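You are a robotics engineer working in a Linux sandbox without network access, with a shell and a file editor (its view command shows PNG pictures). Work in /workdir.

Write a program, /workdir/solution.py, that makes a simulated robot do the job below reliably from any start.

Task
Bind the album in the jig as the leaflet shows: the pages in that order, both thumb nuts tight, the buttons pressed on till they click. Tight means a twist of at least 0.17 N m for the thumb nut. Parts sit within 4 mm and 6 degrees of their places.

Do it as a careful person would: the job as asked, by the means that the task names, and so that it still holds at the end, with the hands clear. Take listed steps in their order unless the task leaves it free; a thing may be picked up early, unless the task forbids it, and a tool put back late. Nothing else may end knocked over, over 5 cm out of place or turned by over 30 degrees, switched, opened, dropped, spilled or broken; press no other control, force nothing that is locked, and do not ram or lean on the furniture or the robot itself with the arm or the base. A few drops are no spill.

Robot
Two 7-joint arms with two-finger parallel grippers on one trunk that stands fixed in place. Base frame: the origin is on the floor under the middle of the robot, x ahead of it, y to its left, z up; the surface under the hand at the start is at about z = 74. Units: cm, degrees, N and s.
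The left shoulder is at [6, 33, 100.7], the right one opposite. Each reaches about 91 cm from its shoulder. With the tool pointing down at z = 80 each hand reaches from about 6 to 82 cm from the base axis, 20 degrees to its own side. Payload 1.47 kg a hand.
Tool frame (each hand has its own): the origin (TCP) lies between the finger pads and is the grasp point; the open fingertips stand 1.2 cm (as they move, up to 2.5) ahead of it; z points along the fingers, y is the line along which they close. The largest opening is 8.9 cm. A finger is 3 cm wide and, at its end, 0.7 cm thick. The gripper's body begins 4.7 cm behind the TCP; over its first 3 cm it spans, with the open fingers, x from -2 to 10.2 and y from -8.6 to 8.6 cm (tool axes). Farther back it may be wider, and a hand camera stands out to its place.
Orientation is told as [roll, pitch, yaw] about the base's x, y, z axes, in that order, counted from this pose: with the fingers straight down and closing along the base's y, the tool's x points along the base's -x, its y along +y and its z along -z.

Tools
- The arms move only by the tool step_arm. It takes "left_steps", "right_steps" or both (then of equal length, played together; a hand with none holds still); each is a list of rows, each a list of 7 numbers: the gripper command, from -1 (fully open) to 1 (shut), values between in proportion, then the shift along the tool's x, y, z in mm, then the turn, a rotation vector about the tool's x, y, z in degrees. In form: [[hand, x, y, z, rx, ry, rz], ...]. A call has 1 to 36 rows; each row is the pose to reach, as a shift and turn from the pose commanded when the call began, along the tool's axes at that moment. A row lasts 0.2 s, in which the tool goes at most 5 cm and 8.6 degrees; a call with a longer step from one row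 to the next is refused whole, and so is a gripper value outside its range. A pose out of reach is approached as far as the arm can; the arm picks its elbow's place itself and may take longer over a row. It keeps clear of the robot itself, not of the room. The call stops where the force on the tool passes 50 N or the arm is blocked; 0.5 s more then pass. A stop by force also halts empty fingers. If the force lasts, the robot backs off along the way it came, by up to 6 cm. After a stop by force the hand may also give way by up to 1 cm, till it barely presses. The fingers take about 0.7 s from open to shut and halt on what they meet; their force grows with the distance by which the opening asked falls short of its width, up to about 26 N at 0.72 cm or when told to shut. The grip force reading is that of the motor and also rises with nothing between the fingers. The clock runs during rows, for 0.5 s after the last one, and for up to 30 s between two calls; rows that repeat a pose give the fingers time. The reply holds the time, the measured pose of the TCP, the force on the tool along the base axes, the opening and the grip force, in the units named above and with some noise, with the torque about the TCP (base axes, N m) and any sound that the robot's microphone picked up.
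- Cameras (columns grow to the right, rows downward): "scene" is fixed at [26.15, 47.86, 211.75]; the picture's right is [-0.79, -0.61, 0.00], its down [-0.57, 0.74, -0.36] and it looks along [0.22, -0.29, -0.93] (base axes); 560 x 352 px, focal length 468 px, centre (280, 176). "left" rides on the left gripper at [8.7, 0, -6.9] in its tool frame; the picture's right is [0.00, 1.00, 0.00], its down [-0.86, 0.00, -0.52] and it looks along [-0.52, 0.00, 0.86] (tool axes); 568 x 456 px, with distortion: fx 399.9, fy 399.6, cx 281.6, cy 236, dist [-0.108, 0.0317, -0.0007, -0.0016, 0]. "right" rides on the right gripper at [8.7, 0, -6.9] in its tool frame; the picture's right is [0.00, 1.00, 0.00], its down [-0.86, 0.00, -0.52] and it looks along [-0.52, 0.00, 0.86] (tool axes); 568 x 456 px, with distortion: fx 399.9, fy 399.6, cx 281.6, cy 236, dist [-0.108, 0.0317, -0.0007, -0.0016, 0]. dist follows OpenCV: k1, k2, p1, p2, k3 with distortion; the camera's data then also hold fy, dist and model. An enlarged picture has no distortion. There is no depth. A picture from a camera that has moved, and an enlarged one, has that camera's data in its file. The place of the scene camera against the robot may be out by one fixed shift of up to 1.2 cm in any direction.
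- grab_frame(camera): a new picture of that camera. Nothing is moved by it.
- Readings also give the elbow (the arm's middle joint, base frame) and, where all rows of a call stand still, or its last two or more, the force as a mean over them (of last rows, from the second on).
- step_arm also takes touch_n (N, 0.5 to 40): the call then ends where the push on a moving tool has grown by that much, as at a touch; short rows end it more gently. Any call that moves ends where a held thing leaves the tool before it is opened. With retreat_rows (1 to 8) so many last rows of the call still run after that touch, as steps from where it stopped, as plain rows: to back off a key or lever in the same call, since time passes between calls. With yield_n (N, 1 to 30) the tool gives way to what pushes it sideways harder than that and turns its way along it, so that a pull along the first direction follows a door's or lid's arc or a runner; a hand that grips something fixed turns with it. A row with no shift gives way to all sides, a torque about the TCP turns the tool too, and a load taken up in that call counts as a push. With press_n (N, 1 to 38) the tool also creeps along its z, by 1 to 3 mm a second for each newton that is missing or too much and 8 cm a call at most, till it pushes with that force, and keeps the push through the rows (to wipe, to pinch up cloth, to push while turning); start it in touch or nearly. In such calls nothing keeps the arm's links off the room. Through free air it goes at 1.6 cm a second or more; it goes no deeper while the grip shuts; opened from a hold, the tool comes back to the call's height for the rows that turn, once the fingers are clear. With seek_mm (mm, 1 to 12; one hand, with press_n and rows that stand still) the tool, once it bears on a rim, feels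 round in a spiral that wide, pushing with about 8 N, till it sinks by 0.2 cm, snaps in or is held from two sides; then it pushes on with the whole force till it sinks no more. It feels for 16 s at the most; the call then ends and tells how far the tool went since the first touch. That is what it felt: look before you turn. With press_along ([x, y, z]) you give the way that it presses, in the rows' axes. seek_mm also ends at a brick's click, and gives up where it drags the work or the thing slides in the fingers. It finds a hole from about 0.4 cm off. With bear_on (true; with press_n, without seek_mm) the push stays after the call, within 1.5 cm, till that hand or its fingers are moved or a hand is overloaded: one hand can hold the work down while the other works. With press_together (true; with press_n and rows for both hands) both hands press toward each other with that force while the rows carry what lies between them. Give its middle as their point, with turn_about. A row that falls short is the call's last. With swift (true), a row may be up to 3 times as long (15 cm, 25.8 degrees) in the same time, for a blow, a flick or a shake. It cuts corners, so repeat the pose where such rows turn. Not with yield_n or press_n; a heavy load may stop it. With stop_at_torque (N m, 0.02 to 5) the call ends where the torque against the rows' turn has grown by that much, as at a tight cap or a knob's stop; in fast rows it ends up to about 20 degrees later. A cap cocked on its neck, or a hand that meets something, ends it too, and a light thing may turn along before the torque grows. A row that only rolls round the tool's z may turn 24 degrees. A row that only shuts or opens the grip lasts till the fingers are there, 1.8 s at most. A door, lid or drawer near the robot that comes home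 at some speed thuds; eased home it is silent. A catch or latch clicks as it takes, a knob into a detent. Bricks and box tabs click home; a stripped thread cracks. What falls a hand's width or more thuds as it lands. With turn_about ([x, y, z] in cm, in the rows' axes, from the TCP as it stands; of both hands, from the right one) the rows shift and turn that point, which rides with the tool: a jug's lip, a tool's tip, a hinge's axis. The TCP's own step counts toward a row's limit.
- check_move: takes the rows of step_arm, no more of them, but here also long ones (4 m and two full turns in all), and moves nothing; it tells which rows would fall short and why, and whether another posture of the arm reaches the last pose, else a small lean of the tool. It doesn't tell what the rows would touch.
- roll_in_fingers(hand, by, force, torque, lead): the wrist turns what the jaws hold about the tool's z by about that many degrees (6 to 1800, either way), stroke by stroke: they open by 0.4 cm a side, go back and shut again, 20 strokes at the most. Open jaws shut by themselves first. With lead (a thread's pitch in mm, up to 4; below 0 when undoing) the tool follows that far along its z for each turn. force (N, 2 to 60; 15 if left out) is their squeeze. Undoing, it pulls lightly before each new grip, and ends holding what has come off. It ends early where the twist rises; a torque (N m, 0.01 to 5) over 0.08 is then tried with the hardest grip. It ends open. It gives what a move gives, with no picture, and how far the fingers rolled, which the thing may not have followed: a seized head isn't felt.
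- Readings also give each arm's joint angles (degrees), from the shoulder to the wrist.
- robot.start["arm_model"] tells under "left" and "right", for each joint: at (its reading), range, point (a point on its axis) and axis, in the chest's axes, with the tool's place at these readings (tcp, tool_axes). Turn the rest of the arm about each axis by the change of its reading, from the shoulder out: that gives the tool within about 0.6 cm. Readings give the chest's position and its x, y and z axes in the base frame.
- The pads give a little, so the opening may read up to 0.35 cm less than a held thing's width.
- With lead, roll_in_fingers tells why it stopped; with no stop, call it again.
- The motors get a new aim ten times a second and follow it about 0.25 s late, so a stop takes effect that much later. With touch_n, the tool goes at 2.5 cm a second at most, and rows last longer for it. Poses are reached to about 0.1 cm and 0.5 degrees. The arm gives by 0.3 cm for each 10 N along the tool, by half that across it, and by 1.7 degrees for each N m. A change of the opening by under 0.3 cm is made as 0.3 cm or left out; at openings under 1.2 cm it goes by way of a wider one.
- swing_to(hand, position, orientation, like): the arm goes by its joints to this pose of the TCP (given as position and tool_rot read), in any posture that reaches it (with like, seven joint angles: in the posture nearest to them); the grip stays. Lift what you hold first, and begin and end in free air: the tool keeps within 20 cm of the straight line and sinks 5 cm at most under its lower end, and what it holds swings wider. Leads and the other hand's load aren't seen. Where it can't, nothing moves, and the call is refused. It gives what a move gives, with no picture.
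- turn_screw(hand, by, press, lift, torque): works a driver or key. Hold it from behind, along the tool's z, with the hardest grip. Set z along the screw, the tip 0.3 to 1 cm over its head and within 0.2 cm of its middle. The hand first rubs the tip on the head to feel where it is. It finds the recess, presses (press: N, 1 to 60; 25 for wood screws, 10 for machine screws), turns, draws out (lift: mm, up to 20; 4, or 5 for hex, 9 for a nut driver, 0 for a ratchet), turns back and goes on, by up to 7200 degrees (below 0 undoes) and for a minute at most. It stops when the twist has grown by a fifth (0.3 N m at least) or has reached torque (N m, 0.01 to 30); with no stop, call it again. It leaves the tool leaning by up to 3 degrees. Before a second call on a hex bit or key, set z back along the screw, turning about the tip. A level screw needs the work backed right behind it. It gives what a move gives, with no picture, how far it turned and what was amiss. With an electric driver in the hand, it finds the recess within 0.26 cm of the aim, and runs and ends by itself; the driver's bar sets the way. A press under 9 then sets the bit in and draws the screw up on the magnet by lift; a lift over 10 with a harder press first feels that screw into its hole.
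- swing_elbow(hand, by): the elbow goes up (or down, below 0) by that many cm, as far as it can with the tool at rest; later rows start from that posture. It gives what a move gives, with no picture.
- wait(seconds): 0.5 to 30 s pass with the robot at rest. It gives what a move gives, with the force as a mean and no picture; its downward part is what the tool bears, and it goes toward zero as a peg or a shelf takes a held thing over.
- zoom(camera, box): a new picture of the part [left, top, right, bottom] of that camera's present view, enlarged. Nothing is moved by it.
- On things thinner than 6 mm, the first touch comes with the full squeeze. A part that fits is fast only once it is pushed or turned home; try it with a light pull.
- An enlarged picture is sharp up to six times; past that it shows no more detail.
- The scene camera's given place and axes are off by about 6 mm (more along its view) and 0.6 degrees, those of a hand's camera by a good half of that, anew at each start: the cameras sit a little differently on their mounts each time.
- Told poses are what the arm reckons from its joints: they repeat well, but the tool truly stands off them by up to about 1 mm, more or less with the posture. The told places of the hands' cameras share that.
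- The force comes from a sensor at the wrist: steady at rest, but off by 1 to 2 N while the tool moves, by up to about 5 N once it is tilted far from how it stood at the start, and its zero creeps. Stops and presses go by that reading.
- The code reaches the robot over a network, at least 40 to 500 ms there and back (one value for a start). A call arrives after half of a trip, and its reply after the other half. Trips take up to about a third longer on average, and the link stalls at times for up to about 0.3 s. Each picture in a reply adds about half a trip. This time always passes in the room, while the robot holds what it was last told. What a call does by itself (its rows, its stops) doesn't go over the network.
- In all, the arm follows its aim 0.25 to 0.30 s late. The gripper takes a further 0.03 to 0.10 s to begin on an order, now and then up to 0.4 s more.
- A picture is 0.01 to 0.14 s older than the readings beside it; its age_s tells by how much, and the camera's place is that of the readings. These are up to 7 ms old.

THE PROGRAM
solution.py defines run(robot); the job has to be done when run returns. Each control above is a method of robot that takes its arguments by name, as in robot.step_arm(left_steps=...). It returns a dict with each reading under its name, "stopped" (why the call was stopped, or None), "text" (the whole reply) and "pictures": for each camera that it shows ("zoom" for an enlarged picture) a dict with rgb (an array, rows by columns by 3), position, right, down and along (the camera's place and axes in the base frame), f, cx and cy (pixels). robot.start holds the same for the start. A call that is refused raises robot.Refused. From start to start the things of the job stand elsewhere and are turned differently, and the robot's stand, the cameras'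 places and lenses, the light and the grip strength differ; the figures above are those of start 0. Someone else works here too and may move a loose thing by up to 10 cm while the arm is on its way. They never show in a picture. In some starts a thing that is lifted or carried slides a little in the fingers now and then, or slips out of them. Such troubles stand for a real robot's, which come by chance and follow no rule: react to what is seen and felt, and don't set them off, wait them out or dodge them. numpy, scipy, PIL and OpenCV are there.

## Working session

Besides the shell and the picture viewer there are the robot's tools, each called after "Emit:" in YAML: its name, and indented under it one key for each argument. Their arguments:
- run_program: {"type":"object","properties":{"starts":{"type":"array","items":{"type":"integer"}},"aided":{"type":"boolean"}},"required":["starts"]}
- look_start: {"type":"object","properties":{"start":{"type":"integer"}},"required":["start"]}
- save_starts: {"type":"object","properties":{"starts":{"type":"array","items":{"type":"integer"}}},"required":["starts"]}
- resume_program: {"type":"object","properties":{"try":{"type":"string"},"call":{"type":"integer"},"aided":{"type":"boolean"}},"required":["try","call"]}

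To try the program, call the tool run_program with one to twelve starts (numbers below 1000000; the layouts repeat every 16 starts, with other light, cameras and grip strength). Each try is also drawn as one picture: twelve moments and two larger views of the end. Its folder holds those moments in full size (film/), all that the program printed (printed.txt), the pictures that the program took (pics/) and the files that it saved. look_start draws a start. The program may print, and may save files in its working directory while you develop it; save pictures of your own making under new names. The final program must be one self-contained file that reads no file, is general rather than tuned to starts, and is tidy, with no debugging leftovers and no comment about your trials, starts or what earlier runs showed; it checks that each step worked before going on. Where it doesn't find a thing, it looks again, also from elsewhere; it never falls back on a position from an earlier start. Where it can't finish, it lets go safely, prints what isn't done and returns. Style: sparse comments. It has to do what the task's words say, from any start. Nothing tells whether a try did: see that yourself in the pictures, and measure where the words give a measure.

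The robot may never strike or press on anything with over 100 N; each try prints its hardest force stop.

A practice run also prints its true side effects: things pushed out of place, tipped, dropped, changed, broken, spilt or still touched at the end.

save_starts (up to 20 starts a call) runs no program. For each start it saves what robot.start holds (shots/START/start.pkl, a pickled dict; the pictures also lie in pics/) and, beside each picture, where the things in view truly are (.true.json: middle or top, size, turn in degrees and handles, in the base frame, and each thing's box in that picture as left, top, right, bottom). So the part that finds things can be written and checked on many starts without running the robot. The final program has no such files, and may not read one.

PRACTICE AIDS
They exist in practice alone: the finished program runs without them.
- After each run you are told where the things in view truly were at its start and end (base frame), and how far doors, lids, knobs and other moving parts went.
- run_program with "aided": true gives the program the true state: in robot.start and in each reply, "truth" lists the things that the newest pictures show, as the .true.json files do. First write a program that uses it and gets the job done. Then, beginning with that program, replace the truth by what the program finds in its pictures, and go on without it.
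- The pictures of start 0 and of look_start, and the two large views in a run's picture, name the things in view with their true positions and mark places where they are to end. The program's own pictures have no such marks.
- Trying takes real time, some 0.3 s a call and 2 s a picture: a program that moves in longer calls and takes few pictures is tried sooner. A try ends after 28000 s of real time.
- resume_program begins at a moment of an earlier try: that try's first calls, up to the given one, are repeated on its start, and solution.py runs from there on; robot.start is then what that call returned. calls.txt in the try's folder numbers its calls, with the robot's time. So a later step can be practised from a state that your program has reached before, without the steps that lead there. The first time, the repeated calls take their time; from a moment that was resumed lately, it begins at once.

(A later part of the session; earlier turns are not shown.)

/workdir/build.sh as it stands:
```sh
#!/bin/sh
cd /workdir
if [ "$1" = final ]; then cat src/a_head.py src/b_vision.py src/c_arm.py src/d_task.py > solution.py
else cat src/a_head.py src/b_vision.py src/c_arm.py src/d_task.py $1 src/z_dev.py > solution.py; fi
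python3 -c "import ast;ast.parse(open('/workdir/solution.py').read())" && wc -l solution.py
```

```bash
cd /workdir && cat src/b_vision.py
```

```text
# The kit. Each part's origin is the middle of its underside; a sheet's spine lies towards its -x.

TRAY, STAND, JIG_PLATE = 0.6, 1.2, 0.8
BLOCK, DISC, HUB = 0.7, 0.9, 0.675
POST_X, POST_Y, POST_TOP, POST_RADIUS, THREAD = -5.9, 3.0, 6.4, 0.25, 1.3
STUD_X = 4.5
PITCH, TWIST = 1.0, 0.25


def segment(a, b, pitch=0.25):
    a, b = np.array(a, float), np.array(b, float)
    length = np.linalg.norm(b - a)
    n = max(1, int(length / pitch))
    points = a + np.outer((np.arange(n) + 0.5) / n, b - a)
    return np.hstack([points, np.tile((b - a) / length, (n, 1))])


def arc(x, y, z, radius, middle=0.0, sweep=360.0, pitch=0.15):
    n = max(3, int(np.radians(sweep) * radius / pitch))
    a = np.radians(middle + sweep * ((np.arange(n) + 0.5) / n - 0.5))
    c, s = np.cos(a), np.sin(a)
    return np.column_stack([x + radius * c, y + radius * s, np.full(n, z), -s, c, np.zeros(n)])


def box(x0, x1, y0, y1, z0, z1, eye):
    """Edges of the top, and the foot of each side that the eye sees clearly."""
    corners = np.array([[x0, y0], [x1, y0], [x1, y1], [x0, y1]])
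    edges = []
    for a, b in zip(corners, np.roll(corners, -1, 0)):
        edges.append(segment([*a, z1], [*b, z1]))
        outward = np.array([b[1] - a[1], a[0] - b[0]]) / np.linalg.norm(b - a)
        if eye is not None and (eye[:2] - a) @ outward > 0.08 * (eye[2] - z1):
            edges.append(segment([*a, z0], [*b, z0]))
    return edges


def drum(x, y, radius, z0, z1, eye, pitch=0.15):
    """The outline that an upright cylinder adds to its top: two flanks and the near foot."""
    if eye is None or np.hypot(eye[0] - x, eye[1] - y) < radius + 0.05 * eye[2]:
        return []
    facing = np.degrees(np.arctan2(eye[1] - y, eye[0] - x))
    half = np.degrees(np.arccos(radius / np.hypot(eye[0] - x, eye[1] - y)))
    flanks = [(x + radius * np.cos(a), y + radius * np.sin(a)) for a in np.radians([facing - half, facing + half])]
    return [arc(x, y, z0, radius, facing, 2 * half, pitch)] + [segment([*p, z0], [*p, z1], pitch) for p in flanks]


class Part:
    """A kind of part: its edges as seen from an eye (rows of point and direction), its colour and its grip."""
    period, cell = 360.0, 0.2
    levels, most_lean = (STAND, TRAY, 0.0), 18
    width, grip_x, slides, play, sure = 0.0, 0.0, (0.0,), 1.0, 0.8

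    def __init__(self, name, hue=None):
        self.name, self.hue = name, hue
        self.proper, self.postures = self, [self]

    def twins(self, T):
        """The poses in which the part looks the same as in T."""
        return [T @ turn(z=yaw) for yaw in np.arange(0, 360, self.period or 15)]

    def centred(self, view, T):
        return T

    def lowest(self, T):
        return apply(T, self.edges()[:, :3] * [1, 1, 0])[:, 2].min()

    def grasp(self, lean=np.eye(4)):
        """The tool's pose in the part's frame."""
        return shift(self.grip_x, 0, self.grip_z) @ lean @ shift(z=fingertip(self.width - 0.2)) @ DOWN


class Sheet(Part):
    radius, levels, play, most_lean = 8.5, (TRAY, 0.0), 1.8, 3
    patch = np.array([[x, y, 0.3] for x in np.arange(-4.2, 6.6, 0.5) for y in (-4.2, -3.9, 3.9, 4.2)])
    spine = np.array([[x, y, 0.3] for x in (-6.6, -6.0, -5.2) for y in np.arange(-2.0, 2.1, 0.5)])

    def __init__(self, name, hue, thickness, block=(1.8, 2.1, 3.3), holes=True):
        super().__init__(name, hue)
        self.thickness, self.block, self.holes = thickness, block, holes
        self.height = thickness + BLOCK
        self.width, self.grip_x, self.grip_z = 2 * block[2], min(0.4, block[0]), thickness + 0.12

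    def edges(self, eye=None):
        t, (x, dx, dy) = self.thickness, self.block
        edges = box(-7, 7, -4.7, 4.7, 0, t, eye) + box(x - dx, x + dx, -dy, dy, t, t + BLOCK, eye)
        edges.append(segment([-4.7, -4.7, t], [-4.7, 4.7, t], 0.15))
        if self.holes and eye is not None:
            edges += [arc(POST_X, y, t, 0.325) for y in (-POST_Y, POST_Y)]
        return np.vstack(edges)

    def looks_right(self, view, T):
        hue, saturation, value = view.colour(apply(T, self.patch))
        spine = view.colour(apply(T, self.spine))
        nearest = min(SHEETS, key=lambda sheet: abs(wrap(sheet.hue - hue)))
        return nearest is self and saturation > 0.3 and not spine[1] * spine[2] > 0.65 * saturation * value


class Spacer(Part):
    radius, height, thickness, period = 4.8, 0.7, 0.7, 180.0
    width, grip_z, slides, most_lean = 1.8, 0.12, (0.0, 2.2, 4.4), 9
    patch = np.array([[x, y, 0.7] for x in np.arange(-2.2, 2.3, 0.4) for y in (-0.5, 0, 0.5)])

    def edges(self, eye=None):
        holes = [arc(x, 0, 0.7, 0.33, pitch=0.1) for x in (-POST_Y, POST_Y)]
        return np.vstack(box(-4.7, 4.7, -0.9, 0.9, 0, 0.7, eye) + holes)

    def looks_right(self, view, T):
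        _, saturation, value = view.colour(apply(T, self.patch))
        holes = [view.colour(apply(T, arc(x, 0, 0.7, 0.12)[:, :3]))[2] for x in (-POST_Y, POST_Y)]
        return saturation < 0.45 and np.fmin(*holes) < 0.8 * value


class Bore(Part):
    """The hole in the top of a nut."""
    radius, period = 0.275, 0.0

    def edges(self, eye=None):
        return arc(0, 0, Nut.height, self.radius, pitch=0.04)


class Round(Part):
    """A small round part. Once fallen it may lie upside down or stand on its rim."""
    period, cell, sure, slides = 0.0, 0.1, 0.65, (0.0, 1.0)

    def __init__(self, name, hue):
        super().__init__(name, hue)
        self.postures += [Upturned(self), OnEdge(self)]

    def face(self, view, T):
        """Whether the upper face has the right colour, and whether it has a hole."""
        ring, hole = (view.colour(apply(T, arc(0, 0, self.height, r, pitch=0.08)[:, :3])) for r in (0.55, 0.1))
        return self.coloured(*ring), hole[2] < 0.8 * ring[2], hole[1] < 0.85 * ring[1]


class Nut(Round):
    radius, height = 1.212, 1.3
    width, grip_z, levels = 2.45, 0.45, (TRAY, 0.0)

    def edges(self, eye=None):
        top = [arc(0, 0, 1.3, self.radius), arc(0, 0, 1.3, Bore.radius, pitch=0.08)]
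        return np.vstack(top + drum(0, 0, self.radius, 1.3 - DISC, 1.3, eye))

    def centred(self, view, T):
        return (candidates(view, Bore('bore'), [T], 0.75, 0.05, 1) or [T])[0]

    def coloured(self, hue, saturation, value):
        return abs(wrap(hue - self.hue)) < 28 and max(saturation, value - 0.2) > 0.55

    def looks_right(self, view, T):
        coloured, dark, dull = self.face(view, T)
        return coloured and (dark or dull)


class Button(Round):
    radius, height = 0.965, DISC
    width, grip_z = 1.95, 0.25

    def edges(self, eye=None):
        if eye is None:
            return arc(0, 0, 0.6, self.radius, pitch=0.1)
        facing = np.degrees(np.arctan2(eye[1], eye[0]))
        top = [arc(0, 0, 0.85, self.radius, facing + 180, 180, 0.1), arc(0, 0, 0.88, 0.62, pitch=0.25)]
        near = drum(0, 0, self.radius, 0, 0.85, eye, 0.1) or [arc(0, 0, 0.85, self.radius, facing, 180, 0.1)]
        return np.vstack(top + near)

    def coloured(self, hue, saturation, _):
        if self.hue == 22:  # orange is close to wood, and paler under a sheen
            return 11 < hue < 33 and saturation > (0.6 if hue > 24 else 0.35)
        return abs(wrap(hue - self.hue)) < 28 and saturation > 0.15

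    def looks_right(self, view, T):
        coloured, dark, _ = self.face(view, T)
        return coloured and not dark


class Upturned(Part):
    period, cell, sure, slides = 0.0, 0.1, 0.65, Round.slides
    grip_z, levels = 0.25, (TRAY, 0.0)

    def __init__(self, part):
        super().__init__(part.name)
        self.proper, self.radius, self.height, self.width = part, part.radius, part.height, part.width

    def edges(self, eye=None):
        top = [arc(0, 0, DISC, self.radius), arc(0, 0, self.height, 0.26, pitch=0.08)]
        hub = drum(0, 0, HUB, DISC, self.height, eye) if self.height > DISC else []
        return np.vstack(top + drum(0, 0, self.radius, 0, DISC, eye) + hub)

    def centred(self, view, T):
        return self.proper.centred(view, T)

    def looks_right(self, view, T):
        coloured, dark, dull = self.proper.face(view, T)
        return coloured and (dark or dull)


class OnEdge(Part):
    """Its axis lies along x."""
    period, cell, sure, slides = 180.0, 0.1, 0.68, Round.slides
    levels = TRAY, 0.0

    def __init__(self, part):
        super().__init__(part.name)
        self.proper, self.radius, self.width = part, part.radius + 0.15, part.width
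        self.height, self.grip_z = 2 * part.radius, part.radius - 0.5

    def edges(self, eye=None):
        r, side = self.proper.radius, -1 if eye is not None and eye[0] < 0 else 1
        T = shift(-side * DISC / 2, 0, r) @ turn(y=90 * side)
        at = apply(inv(T), [0, 0, 30] if eye is None else eye)
        face = arc(0, 0, DISC, r, np.degrees(np.arctan2(at[1], at[0])), 360 if at[2] > 3 else 180)
        edges = np.vstack(drum(0, 0, r, 0, DISC, at) + [face])
        points = apply(T, edges[:, :3])
        if eye is None:
            points[:, 2] = np.round(points[:, 2] / 0.3) * 0.3
        return np.hstack([points, edges[:, 3:] @ T[:3, :3].T])

    def looks_right(self, view, T):
        crown = [[x, y, self.height - 0.1] for x in (-0.2, 0, 0.2) for y in np.arange(-0.6, 0.7, 0.2)]
        return tilt_of(T) < 20 and self.proper.coloured(*view.colour(apply(T, crown)))


class Jig(Part):
    radius, height, period, levels, sure = 11.5, 1.5, 180.0, (0.0,), 0.55

    def edges(self, eye=None):
        edges = box(-9.2, 9.2, -6.9, 6.9, 0, 0.7, eye)
        for sx in (-1, 1):
            for sy in (-1, 1):
                for xs, ys in (((7.29, 7.9), (2.9, 5.62)), ((5.1, 7.1), (5.0, 5.62))):
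                    edges += box(*sorted(sx * x for x in xs), *sorted(sy * y for y in ys), 0.8, 1.47, None)
        return np.vstack(edges)

    def looks_right(self, view, T):
        corners = [[x * sx, y * sy, 1.45] for x, y in ((5.8, 5.35), (6.6, 5.35), (7.65, 4.6), (7.65, 3.6))
                   for sx in (-1, 1) for sy in (-1, 1)]
        hue, saturation, _ = view.colour(apply(T, corners))
        return abs(wrap(hue - self.hue)) < 25 and saturation > 0.35


class Posts(Part):
    """The stretch of the posts that stands out of the stack, in the back cover's frame."""

    def __init__(self, foot, sides=(-1, 1)):
        super().__init__('posts', 42)
        self.foot, self.sides = min(foot, POST_TOP - 0.2), sides

    def edges(self, eye):
        edges = []
        for y in np.array(self.sides) * POST_Y:
            facing = np.degrees(np.arctan2(eye[1] - y, eye[0] - POST_X))
            edges += drum(POST_X, y, POST_RADIUS, max(self.foot, POST_TOP - 3.5), POST_TOP - 0.1, eye, 0.1)[1:]
            edges.append(arc(POST_X, y, POST_TOP - 0.1, POST_RADIUS, facing + 180, 180, 0.04))
            edges.append(arc(POST_X, y, POST_TOP, 0.155, pitch=0.04))
        return np.vstack(edges)


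BACK = Sheet('brown back cover', 22, 0.4, holes=False)
FRONT = Sheet('purple front cover', 285, 0.4, block=(-0.8, 1.9, 3.0))
PAGES = [Sheet(colour + ' page', hue, 0.25) for colour, hue in dict(yellow=48, teal=178, red=357, blue=212).items()]
SHEETS = [BACK] + PAGES + [FRONT]
SPACER, NUT, JIG = Spacer('spacer strip'), Nut('thumb nut', 42), Jig('jig', 42)
BUTTONS = [Button(colour + ' button', hue) for colour, hue in dict(orange=22, green=112, pink=342).items()]


# Seeing

def vivid(change):
    """A colour change with its hue part doubled, so that shadows count for less."""
    return 2 * change - change.mean(-1, keepdims=True)


def edge_field(rgb):
    """Edge directions as doubled angles; the length is near 1 on a clean edge and 0 on a plain face."""
    image = np.log(cv2.GaussianBlur(rgb, (0, 0), 0.8) + 30)
    gx, gy = (vivid(cv2.Sobel(image, cv2.CV_32F, dx, 1 - dx, scale=1 / 8)) for dx in (1, 0))
    xx, yy, xy = ((a * b).sum(2) for a, b in ((gx, gx), (gy, gy), (gx, gy)))
    return (xx - yy + 2j * xy) / (xx + yy + 0.04 ** 2)


class View:
    """A hand camera's picture with the camera's pose and a mask of what the fingers leave free."""

    def __init__(self, picture, tool, mount, opening):
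        self.rgb = picture['rgb'].astype(np.float32)
        self.tool, self.camera = tool, tool @ mount
        self.focal = np.array([picture['f'], picture.get('fy', picture['f'])])
        self.middle = np.array([picture['cx'], picture['cy']])
        self.dist = picture.get('dist', np.zeros(5))
        self.matches, self.blurred = {}, {0: self.rgb}
        self.free = np.ones(self.rgb.shape[:2], np.uint8)
        self.free[[0, 1, -2, -1]] = self.free[:, [0, 1, -2, -1]] = 0
        tip, y = fingertip(opening), opening / 2
        profile = (-0.15, 0.1), (1.0, 0.1), (-0.15, -4), (2.2, -4)
        finger = [[x, y + dy, tip + dz] for x in (-1.8, 1.8) for dy, dz in profile]
        for side in (-1, 1):
            self.hide(apply(tool, np.array(finger) * [1, side, 1]))

    def hide(self, points, margin=0):
        outline = cv2.convexHull(self.project(points).astype(np.int32))
        cv2.fillConvexPoly(self.free, outline, 0)
        if margin:
            cv2.polylines(self.free, [outline], True, 0, 2 * margin)

    def project(self, points):
        q = (points - self.camera[:3, 3]) @ self.camera[:3, :3]
        x, y = (np.clip(q[..., k] / np.maximum(q[..., 2], 0.1), -1.5, 1.5) for k in (0, 1))
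        k1, k2, p1, p2, k3 = self.dist
        r = x * x + y * y
        a = 1 + r * (k1 + r * (k2 + r * k3))
        u, v = x * a + 2 * p1 * x * y + p2 * (r + 2 * x * x), y * a + p1 * (r + 2 * y * y) + 2 * p2 * x * y
        return np.stack([u, v], -1) * self.focal + self.middle

    def sample(self, image, pixels):
        maps = pixels.reshape(len(pixels), -1, 2).astype(np.float32)
        return cv2.remap(image, maps, None, cv2.INTER_LINEAR).reshape(pixels.shape[:-1] + image.shape[2:])

    def colour(self, points):
        """Hue, saturation and value of the median colour at these points; nan where none is in sight."""
        pixels = self.project(points)
        seen = self.sample(self.free, pixels) > 0
        if not seen.any():
            return np.full(3, np.nan)
        median = np.median(self.sample(self.rgb, pixels)[seen], 0) / 255
        return cv2.cvtColor(np.float32([[median]]), cv2.COLOR_RGB2HSV)[0, 0]

    def square_on(self, plane, steps):
        """The picture on a square grid in this plane (rows along y), and where it is valid."""
        pixels = self.project(apply(plane, np.stack([*np.meshgrid(steps, steps), np.zeros((len(steps),) * 2)], -1)))
        scale = (steps[1] - steps[0]) * self.focal[0] / (self.camera[2, 3] - plane[2, 3])
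        blur = round(0.3 * scale, 1) if scale > 1.5 else 0
        if blur not in self.blurred:
            self.blurred[blur] = cv2.GaussianBlur(self.rgb, (0, 0), blur)
        valid = cv2.erode(self.sample(self.free, pixels), np.ones((5, 5), np.uint8))
        return self.sample(self.blurred[blur], pixels), valid

    def project_edges(self, edges, T):
        points = apply(T, edges[:, :3])
        pixels = self.project(points)
        along = self.project(points + 0.01 * edges[:, 3:] @ T[:3, :3].T) - pixels
        along /= np.linalg.norm(along, axis=1, keepdims=True) + 1e-9
        return pixels, along, along[:, ::-1] * [1, -1]

    def slopes(self, pixels, across, along, steps):
        """Relative colour change across each edge, at these distances from it."""
        grid = (pixels[:, None, None] + across[:, None, None] * steps[:, None, None]
                + along[:, None, None] * np.array([-1.2, 0, 1.2])[:, None])
        a, b = (self.sample(self.rgb, grid + s * across[:, None, None]).mean(2) for s in (-0.8, 0.8))
        free = self.sample(self.free, grid).min(2)
        return free * np.linalg.norm(vivid((a - b) / ((a + b).mean(1, keepdims=True) / 2 + 30)), axis=2)

    def eye(self, T):
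        return apply(inv(T), self.camera[:3, 3])

    def in_sight(self, part, T):
        """Which of the part's edges nothing known hides."""
        return self.sample(self.free, self.project(apply(T, part.edges(self.eye(T))[:, :3]))) > 0

    def support(self, part, T, expected=0.55):
        """The share of the part's edges that the picture bears out. At least the expected share is counted."""
        seen = self.in_sight(part, T)
        if not seen.any():
            return 0.0
        pixels, along, across = self.project_edges(part.edges(self.eye(T))[seen], T)
        steps = np.array([-0.5, 0.5])
        a, b = (self.slopes(pixels, p, q, steps).max(1) ** 2 for p, q in ((across, along), (along, across)))
        return float(np.mean((a - b) / (a + b + 0.06 ** 2)) * min(1, seen.mean() / expected))


def strongest(matches):
    """The match with the most support, which comes first in each."""
    return max(matches, key=lambda match: match[0], default=None)


def candidates(view, part, planes, radius, cell, count):
    """The poses in these planes, round their origins, at which the part's top edges match the picture best."""
    def template(yaw):
        spin, image = np.exp(1j * np.radians(yaw)), np.zeros((len(levels), n, n), np.complex64)
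        p, t = np.rint((edges[:, 0] + 1j * edges[:, 1]) * spin / cell), (edges[:, 3] + 1j * edges[:, 4]) * spin
        np.add.at(image, (np.searchsorted(levels, edges[:, 2]), p.imag.astype(int), p.real.astype(int)), -t * t)
        return fft.fft2(image).conj()

    n = fft.next_fast_len(int(2 * (radius + part.radius) / cell) + 2)
    steps = (np.arange(n) - n // 2) * cell
    edges, yaws = part.edges(), np.arange(0, max(part.period, 1), 3.0)
    levels = np.unique(edges[:, 2])
    templates = list(map(template, yaws)) if len(planes) > 1 else map(template, yaws)
    found = []
    for plane in planes:
        images = [view.square_on(plane @ shift(z=level), steps) for level in levels]
        spectra = fft.fft2(np.complex64([edge_field(image) * valid for image, valid in images]))
        scores = np.array([fft.ifft2((spectra * pattern).sum(0)).real.copy() for pattern in templates])
        best = scores.max(0) / len(edges) * (np.hypot(*np.meshgrid(steps, steps)) <= radius)
        peaks = np.argwhere((best == ndimage.maximum_filter(best, int(1.2 / cell) | 1)) & (best > 0.12))
        for i, j in sorted(map(tuple, peaks), key=lambda at: -best[at])[:count]:
            found.append((best[i, j], plane @ flat(steps[j], steps[i], 0, yaws[scores[:, i, j].argmax()])))
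    return [T for _, T in sorted(found, key=lambda pair: -pair[0])]


def fit(view, part, T, freedom, reach=0.3):
    """Pulls the part's edges onto the picture's. freedom is the spread allowed about T, in the part's axes."""
    prior, freedom = T, np.maximum(freedom, 1e-4)
    tiny = np.diag([0.01, 0.01, 0.01, 0.1, 0.1, 0.1])
    scale = view.focal[0] / np.linalg.norm(view.eye(T))
    steps = np.arange(-12, 12.1, 0.5)
    for widths in (np.linspace(np.clip(0.6 * reach * scale, 1.5, 5), 1.5, 8), [1.5, 1.3, 1.1, 1.0, 1.0], [0.9] * 6):
        edges = part.edges(view.eye(T))
        pixels, along, across = view.project_edges(edges, T)
        moved = [(view.project(apply(T @ pose(d), edges[:, :3])) - pixels) / d.sum() for d in tiny]
        J = (np.array(moved) * across).sum(2).T
        slope = view.slopes(pixels, across, along, steps) * (view.sample(view.free, pixels) > 0)[:, None]
        before, here, after = slope[:, :-2], slope[:, 1:-1], slope[:, 2:]
        peak = (here > before) & (here >= after) & (before * after > 0)
        places = steps[1:-1] + 0.25 * peak * (after - before) / (2 * here - before - after + 1e-9 + ~peak)
        strength = peak * here ** 2 / (here + 0.15)
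        d, so_far = np.zeros(6), offset(np.eye(4), inv(prior) @ T)
        for width in widths:
            pull = strength * np.exp(-0.5 * ((places - (J @ d)[:, None]) / width) ** 2)
            share = pull / (pull.sum(1, keepdims=True) + 0.03)
            d = np.linalg.solve((J.T * share.sum(1)) @ J + np.diag(freedom ** -2.0),
                                J.T @ (share * places).sum(1) - so_far / freedom ** 2)
        T = T @ pose(d)
    return T


def best_fit(view, part, T, freedom, starts, least=0.3):
    """The support and pose of the best fit from several starts about T. Slipping out of sight is no gain."""
    expected = max(least, 0.9 * view.in_sight(part, T).mean())
    fits = [fit(view, part, fit(view, part, T @ start, freedom, 0.2), freedom, 0.1) for start in starts]
    return strongest((view.support(part, P, expected), P) for P in fits)


def settle(view, part, T):
    """The support and pose of a fit that leaves height and lean free."""
    for reach in (0.6, 0.4, 0.2):
        T = fit(view, part, T, [0.5, 0.5, 0.6, 6, 6, 3] if part.period else [0.3, 0.3, 0.4, 1, 1, 0], reach)
    return view.support(part, T, 0.4), T


def sight(view, part, T, table):
    """Refines a rough pose of a part that lies about. Gives how well the picture bears it out, and the pose."""
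    def at_height(P, z):
        ray = apply(P, [0, 0, part.height]) - view.camera[:3, 3]
        return shift(*(ray * (z - P[2, 3]) / ray[2])) @ P

    propped = T[2, 3] - table > 1.4 or (part.radius > 3 and tilt_of(T) > 2)
    options = [settle(view, part, part.centred(view, T))] if propped else []
    spin = 3.0 if part.period else 0.0
    top = shift(z=part.height)
    T = rough = part.centred(view, flat(*apply(T, [0, 0, part.height]), yaw_of(T)) @ inv(top))
    for reach in (0.5, 0.3):
        T = fit(view, part, T, [0.5, 0.5, 0.6, 0, 0, spin], reach)
    level = table + min(part.levels, key=lambda z: abs(table + z - T[2, 3]))
    lying = fit(view, part, at_height(T, level), [0.3, 0.3, 0, 0, 0, spin])
    support = view.support(part, lying)
    options.append((support + 0.03, lying))
    if part.radius > 3:
        if support < 0.84 and max(support, view.support(part, T)) > 0.3:
            options.append(settle(view, part, T))
    elif part is NUT or (part is part.proper and support < 0.77):
        for a in np.radians(range(0, 360, 60)):
            start = at_height(rough @ top @ turn(22 * np.cos(a), 22 * np.sin(a)) @ inv(top), table + 0.45)
            leaning = fit(view, part, start, [0.3, 0.3, 0.2, 8, 8, 0], 0.15)
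            if -0.2 < leaning[2, 3] - table < 1.8 and tilt_of(leaning) < 40:
                options.append((view.support(part, leaning), leaning))
    return strongest(options)


def detect(view, part, radius, table):
    """The poses round the picture's middle at which it shows such a part, each with its support."""
    key = type(part), part.height, part.width, radius
    if key not in view.matches:
        plane = shift(*aimed_at(view.camera, table), table + np.mean(part.levels))
        rough = candidates(view, part, [plane], radius, part.cell, 9)
        view.matches[key] = [sight(view, part, T, table) for T in rough]
    return [(support, T) for support, T in view.matches[key] if support > part.sure and part.looks_right(view, T)]


def hunt(view, part, middle, table):
    """Like detect, for a fallen part: it may lie at any height and lean."""
    planes = [shift(*middle, table + z) for z in np.arange(0, 6.6, 0.6)]
    if part.radius > 3:
        leans = [turn(tilt * np.cos(a), tilt * np.sin(a))
                 for tilt in (12, 24, 36) for a in np.radians(range(0, 360, 720 // tilt))]
        planes += [shift(*middle, table + z) @ lean for lean in leans for z in np.arange(-1, 7.1, 1.0)]
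    rough = candidates(view, part, planes, 8, 1.5 * part.cell, 4)
    likely = (T for T in rough if -0.8 < part.lowest(T) - table < 6 and part.looks_right(view, T))
    found = [settle(view, part, T) for T in islice(likely, 25)]
    return [(support, T) for support, T in found if support > part.sure - 0.1 and part.looks_right(view, T)]


def distinct(found):
    """The poses, best first, without repeats."""
    poses = []
    for _, T in sorted(found, key=lambda pair: -pair[0]):
        if all(gap(T, P) > 1.7 for P in poses):
            poses.append(T)
    return poses
```

```bash
cd /workdir && ./build.sh final && grep -n "open(\|pickle\|truth\|print(" solution.py; awk 'length>120' solution.py | wc -l; python3 -m pyflakes solution.py 2>&1 | head; cp solution.py tmp/final_v1.py; cat src/z_dev.py; cat tmp/stress.py; cat tmp/ev.py
```

```text
1435 solution.py
1434:        print('Stopped: %s. Not fitted: %s.' % (reason, ', '.join(part.name for part, _ in steps[len(binder.fitted):])))
0
python3.13: No module named pyflakes


import pickle, time, traceback, sys
_run = globals().get("_run", run)
_views, _fits, _log = [], [], []


class _Robot:
    def __init__(s, robot):
        s._r = robot; s.start = robot.start; s.Refused = robot.Refused; s.n = s.t = 0; s.truth = robot.start.get('truth')
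    def __getattr__(s, name):
        f = getattr(s._r, name)
        def call(**kw):
            r = f(**kw); s.n += 1; s.t = r.get('time_s', s.t)
            s.truth = r.get('truth', s.truth)
            side = 'left' if 'left_steps' in kw or kw.get('hand') == 'left' else 'right'
            if 'left_position' in r:
                opts = {k: v for k, v in kw.items() if 'steps' not in k}
                _log.append('%d t=%.0f %s %s %s n=%d %s %s w=%.2f F=%s M=%s J=%s stop=%s' % (s.n, r['time_s'], name, side[0], opts, len(kw.get(side + '_steps', [])), r[side + '_position'], r[side + '_tool_rot'], r[side + '_width'], r[side + '_ft_force'], r[side + '_torque'], [round(j) for j in r[side + '_joint angles']], r['stopped']))
                extra = {k: v for k, v in r.items() if not k.startswith(('left', 'right', 'chest')) and k not in ('text', 'time_s', 'stopped', 'pictures', 'truth')}
                if extra: _log.append('     ' + str(extra))
                if name != 'step_arm' or 'press_n' in kw or 'short' in r['text']: _log.append('     TEXT ' + ' | '.join(l for l in r['text'].split('\n') if not l.startswith(('left', 'right', 'chest'))))
            else:
                _log.append('%d %s %s view=%d' % (s.n, name, kw, len(_views)))
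            return r
        return call


_look = Arm.look
def _look2(self):
    got = {}
    self.catch_up()
    grab = self.robot.grab_frame
    class R:
        def grab_frame(s, **kw):
            r = grab(**kw); got['pic'] = r['pictures'][self.side]; return r
        def __getattr__(s, name): return getattr(robot, name)
    robot, self.robot = self.robot, R()
    try: v = _look(self)
    finally: self.robot = robot
    v.index = len(_views)
    pic = dict(got['pic']); pic['rgb'] = np.array(pic['rgb'], np.uint8)
    f = sys._getframe(1)
    _views.append(dict(pic=pic, tool=v.tool, mount=self.mount, width=self.width, side=self.side, tag=f.f_code.co_name + '<' + f.f_back.f_code.co_name, truth=robot.truth, call=robot.n, fits={}))
    return v
Arm.look = _look2

def _fmt(v):
    if isinstance(v, Part): return v.name.split()[0] + ('' if v.proper is v else '/' + type(v).__name__)
    if isinstance(v, Arm): return v.side[0]
    if isinstance(v, View): return 'v%d' % v.index
    if isinstance(v, np.ndarray) and v.shape == (4, 4):
        W = v @ DOWN if v[2, 2] < -0.5 else v
        return '<%.2f %.2f %.2f y%.1f t%.1f>' % (*W[:3, 3], yaw_of(W), tilt_of(W))
    if isinstance(v, np.ndarray): return str(np.round(v, 2).tolist())
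    if isinstance(v, (list, tuple)): return '(' + ','.join(map(_fmt, v[:6])) + ')'
    if isinstance(v, (float, np.floating)): return '%.2f' % v
    return str(v)


def _keep(view, part, T, q):
    if hasattr(view, 'index'):
        _views[view.index]['fits'][part.name] = dict(T=T, q=q, posture=type(part).__name__, foot=getattr(part, 'foot', None), sides=getattr(part, 'sides', None))


def _trace(owner, name, enter=None, leave=None):
    f = getattr(owner, name)
    def g(self, *a, **k):
        if enter: _log.append('## > %s %s' % (name, _fmt(enter(self, *a))))
        try:
            r = f(self, *a, **k)
        except (Amiss, Blocked, Slipped, Stuck) as e:
            if not hasattr(e, 'told'):
                e.told = True; tb = traceback.extract_tb(e.__traceback__)[-1]
                _log.append('## !! %s %s in %s:%d (%s) hold=%s' % (type(e).__name__, e, tb.name, tb.lineno, name, _fmt(self.arm.hold) if getattr(self, 'arm', None) else ''))
                _events.append('%s:%s@%d' % (_state[0], tb.name, _state[1].n))
            raise
        if leave: _log.append('## < %s %s' % (name, _fmt(leave(self, r, *a))))
        return r
    setattr(owner, name, g)


_events, _state = [], ['', None]
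_best_fit = best_fit
def best_fit(view, part, T, *a):
    q, P = _best_fit(view, part, T, *a); _keep(view, part, P, q)
    _log.append('##   fit %s %s q=%.2f d=%s' % (_fmt(view), _fmt(part), q, _fmt(offset(np.eye(4), inv(T) @ P))))
    return q, P


def _recognised(b, r, view, part, T):
    if r: _keep(view, r[0], r[1], 0)
    return [view, *r, view.support(*r)] if r else [view, part, None, sight(view, part, T, b.table)]


def _installing(b, part, seats):
    _state[0] = '%d%s' % (len(b.fitted), _fmt(part))
    _log.append('## STATE ' + repr(dict(step=len(b.fitted), table=float(b.table), anchor=b.anchor.tolist(), album=b.album.tolist(), side=b.arm.side,
        mounts=[a.mount.tolist() for a in b.arms], places={p.name: [T.tolist() for T in v] for p, v in b.places.items()}, fitted=[T.tolist() for _, T in b.fitted])))
    return [len(b.fitted), part]


_trace(Binder, 'install', _installing)
_trace(Binder, 'survey', None, lambda b, r: ' '.join('%s:%d' % (_fmt(p), len(v)) for p, v in b.places.items()))
_trace(Binder, 'feel_table', None, lambda b, r, arm: b.table)
_trace(Binder, 'calibrate', lambda b, arm: _state.append(arm.mount) or arm, lambda b, r, arm: offset(_state[-1], arm.mount))
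_trace(Binder, 'find_jig', None, lambda b, r: b.anchor)
_trace(Binder, 'search', None, lambda b, r, part, near: [part, near, r])
_trace(Binder, 'recognise', None, _recognised)
_trace(Binder, 'take', None, lambda b, r: [b.arm, r, b.arm.width, offset(np.eye(4), b.part.grasp() @ b.arm.hold)])
_trace(Binder, 'put_down', lambda b, *a: b.part, lambda b, r, *a: b.spot)
_trace(Binder, 'find_album', None, lambda b, r, *a: offset(b.anchor, b.album))
_trace(Binder, 'look_at_load', None, lambda b, r: offset(np.eye(4), b.part.grasp() @ b.arm.hold))
_trace(Binder, 'check', None, lambda b, r, seat: offset(b.album @ seat, b.spot))
_trace(Arm, 'press', None, lambda a, r, f: [r, f, a.pose, a.force])
_trace(Binder, 'turn_up', lambda b: b.part)
_trace(Binder, 'tighten', lambda b, s: '')
for _n in ('fit_part', 'prepare', 'clear_off'): _trace(Binder, _n)
_trace(Arm, 'sink', None, lambda a, r, T, end, *x: [r, 'to', end, offset(T, a.pose)[[0, 1, 3, 4, 5]], a.force])
_trace(Arm, 'roll', None, lambda a, r, by: [r, a.pose])

_print = print
def print(*a):
    _log.append('## ' + ' '.join(map(str, a)))


def run(robot):
    t0 = time.time()
    r = _state[1] = _Robot(robot)
    try:
        _run(r)
    except Exception:
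        _log.append('## ' + traceback.format_exc()); _print(traceback.format_exc()[-400:])
    finally:
        pickle.dump(dict(views=_views, truth=robot.start.get('truth')), open('data.pkl', 'wb'))
        open('log.txt', 'w').write('\n'.join(_log) + '\n')
        _print('calls', r.n, 'real %.0f s' % (time.time() - t0), '|', 'sim %s' % r.t, ' '.join(_events), *[l for l in _log if l.startswith('## Stopped')])


_drop = dict(armed=None, left=0, rng=None, mode=0)
_carry0, _hover0, _install0, _run0 = Binder.carry, Arm.hover, Binder.install, run


def _carry1(b, T):
    if _drop['left'] and not _drop['armed']:
        _drop['left'] -= 1
        _drop['armed'] = 'carry' if _drop['rng'].random() < 0.8 else 'wait'
    return _carry0(b, T)


def _hover1(a, T, h):
    if _drop['armed'] == 'wait': _drop['armed'] = 'hover'
    return _hover0(a, T, h)


def _retighten(b):
    for seats in [s for p, s in leaflet() if p is NUT]:
        arm = b.arm
        ok = seats_in_reach(arm, b.anchor, NUT, seats)
        if not ok: continue
        tool = b.album @ min(ok, key=lambda s: abs(arm.winding(b.anchor @ s @ DOWN))) @ NUT.grasp()
        arm.opening = 3.6
        b.move(arm, shift(z=4) @ tool)
        h = arm.sink(tool, 0.0, [0.0])
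        r = arm.roll(90)
        _log.append('## RETIGHTEN h=%.2f %s' % (h, ' | '.join(l for l in arm.reply['text'].split('\n') if not l.startswith(('left', 'right', 'chest')))))
        arm.set_opening(3.6); arm.rise(6)


def _install1(b, part, seats):
    step, rng = len(b.fitted), _drop['rng']
    p = STRESS(step, _drop['mode'])
    _drop['left'] = int(p) + (rng.random() < p % 1); _drop['armed'] = None
    _install0(b, part, seats)
    if step == 12 and RETIGHTEN: _retighten(b)


Binder.carry, Arm.hover, Binder.install = _carry1, _hover1, _install1


class _Dropper:
    def __init__(s, r): s._r = r
    def __getattr__(s, n): return getattr(s._r, n)
    def step_arm(s, **kw):
        if _state[1].n > 850: raise RuntimeError('call limit')
        key = [k for k in kw if 'steps' in k][0]; rows = kw[key]
        if _drop['armed'] in ('carry', 'hover') and len(rows) >= 4:
            _log.append('## DROP in ' + _drop['armed']); _drop['armed'] = None
            k = int(_drop['rng'].integers(1, len(rows))); grip = rows[0][0]
            rows = [list(r) for r in rows[:k + 3]]
            for r in rows[k:]: r[0] = max(-1, grip - 0.4)
            s._r.step_arm(**{key: rows})
            r = dict(s._r.step_arm(**{key: [[grip, 0, 0, 0, 0, 0, 0]]})); r['stopped'] = 'dropped'
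            return r
        return s._r.step_arm(**kw)


def run(robot):
    seed = int(abs(np.array(robot.start['pictures']['left']['rgb'], float)).sum()) % 100003
    _drop['rng'] = np.random.default_rng(seed); _drop['mode'] = seed % 2
    _log.append('## MODE %d' % _drop['mode'])
    _run0(_Dropper(robot))


RETIGHTEN = False
def STRESS(step, mode):
    if mode == 0: return 0.3 if step in (0, 2, 4, 6, 8, 10) else 0.4 if step < 11 else 0.4
    return 0.0 if step < 11 else 0.8
# ev.py run from to: the ## lines only, compact, with the truth at each view
import sys,re,pickle,numpy as np
run,a,b=sys.argv[1],int(sys.argv[2]),int(sys.argv[3]); kind=sys.argv[4] if len(sys.argv)>4 else None
V=pickle.load(open(f'runs/{run}/data.pkl','rb'))['views']; n=0; last=None
for l in open(f'runs/{run}/log.txt'):
    m=re.match(r'(\d+) ',l)
    if m: n=int(m.group(1))
    if not a<=n<=b: continue
    m=re.search(r'grab_frame.*view=(\d+)',l)
    if m and kind:
        d=V[int(m.group(1))]; t=[(t['centre'],t['tilt']) for t in d['truth'] or [] if t['name'].startswith(kind) and (t['tilt'] or kind!='spacer')]
        if t and t!=last: print('   truth',str(t).replace(' ','')); last=t
    if l.startswith('##') and not l.startswith('## STATE'):
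        l=l[3:].strip().replace(', ',',').split(' hold=')[0]; l=re.sub(r'(\d\.\d)\d',r'\1',l) if l.startswith(('< search','< recog')) else l
        if l.startswith('< sink'): l=l.split(',[')[0]+' F'+l.split(',[')[-1]
        print(n,l.lstrip('< ')[:130])
```

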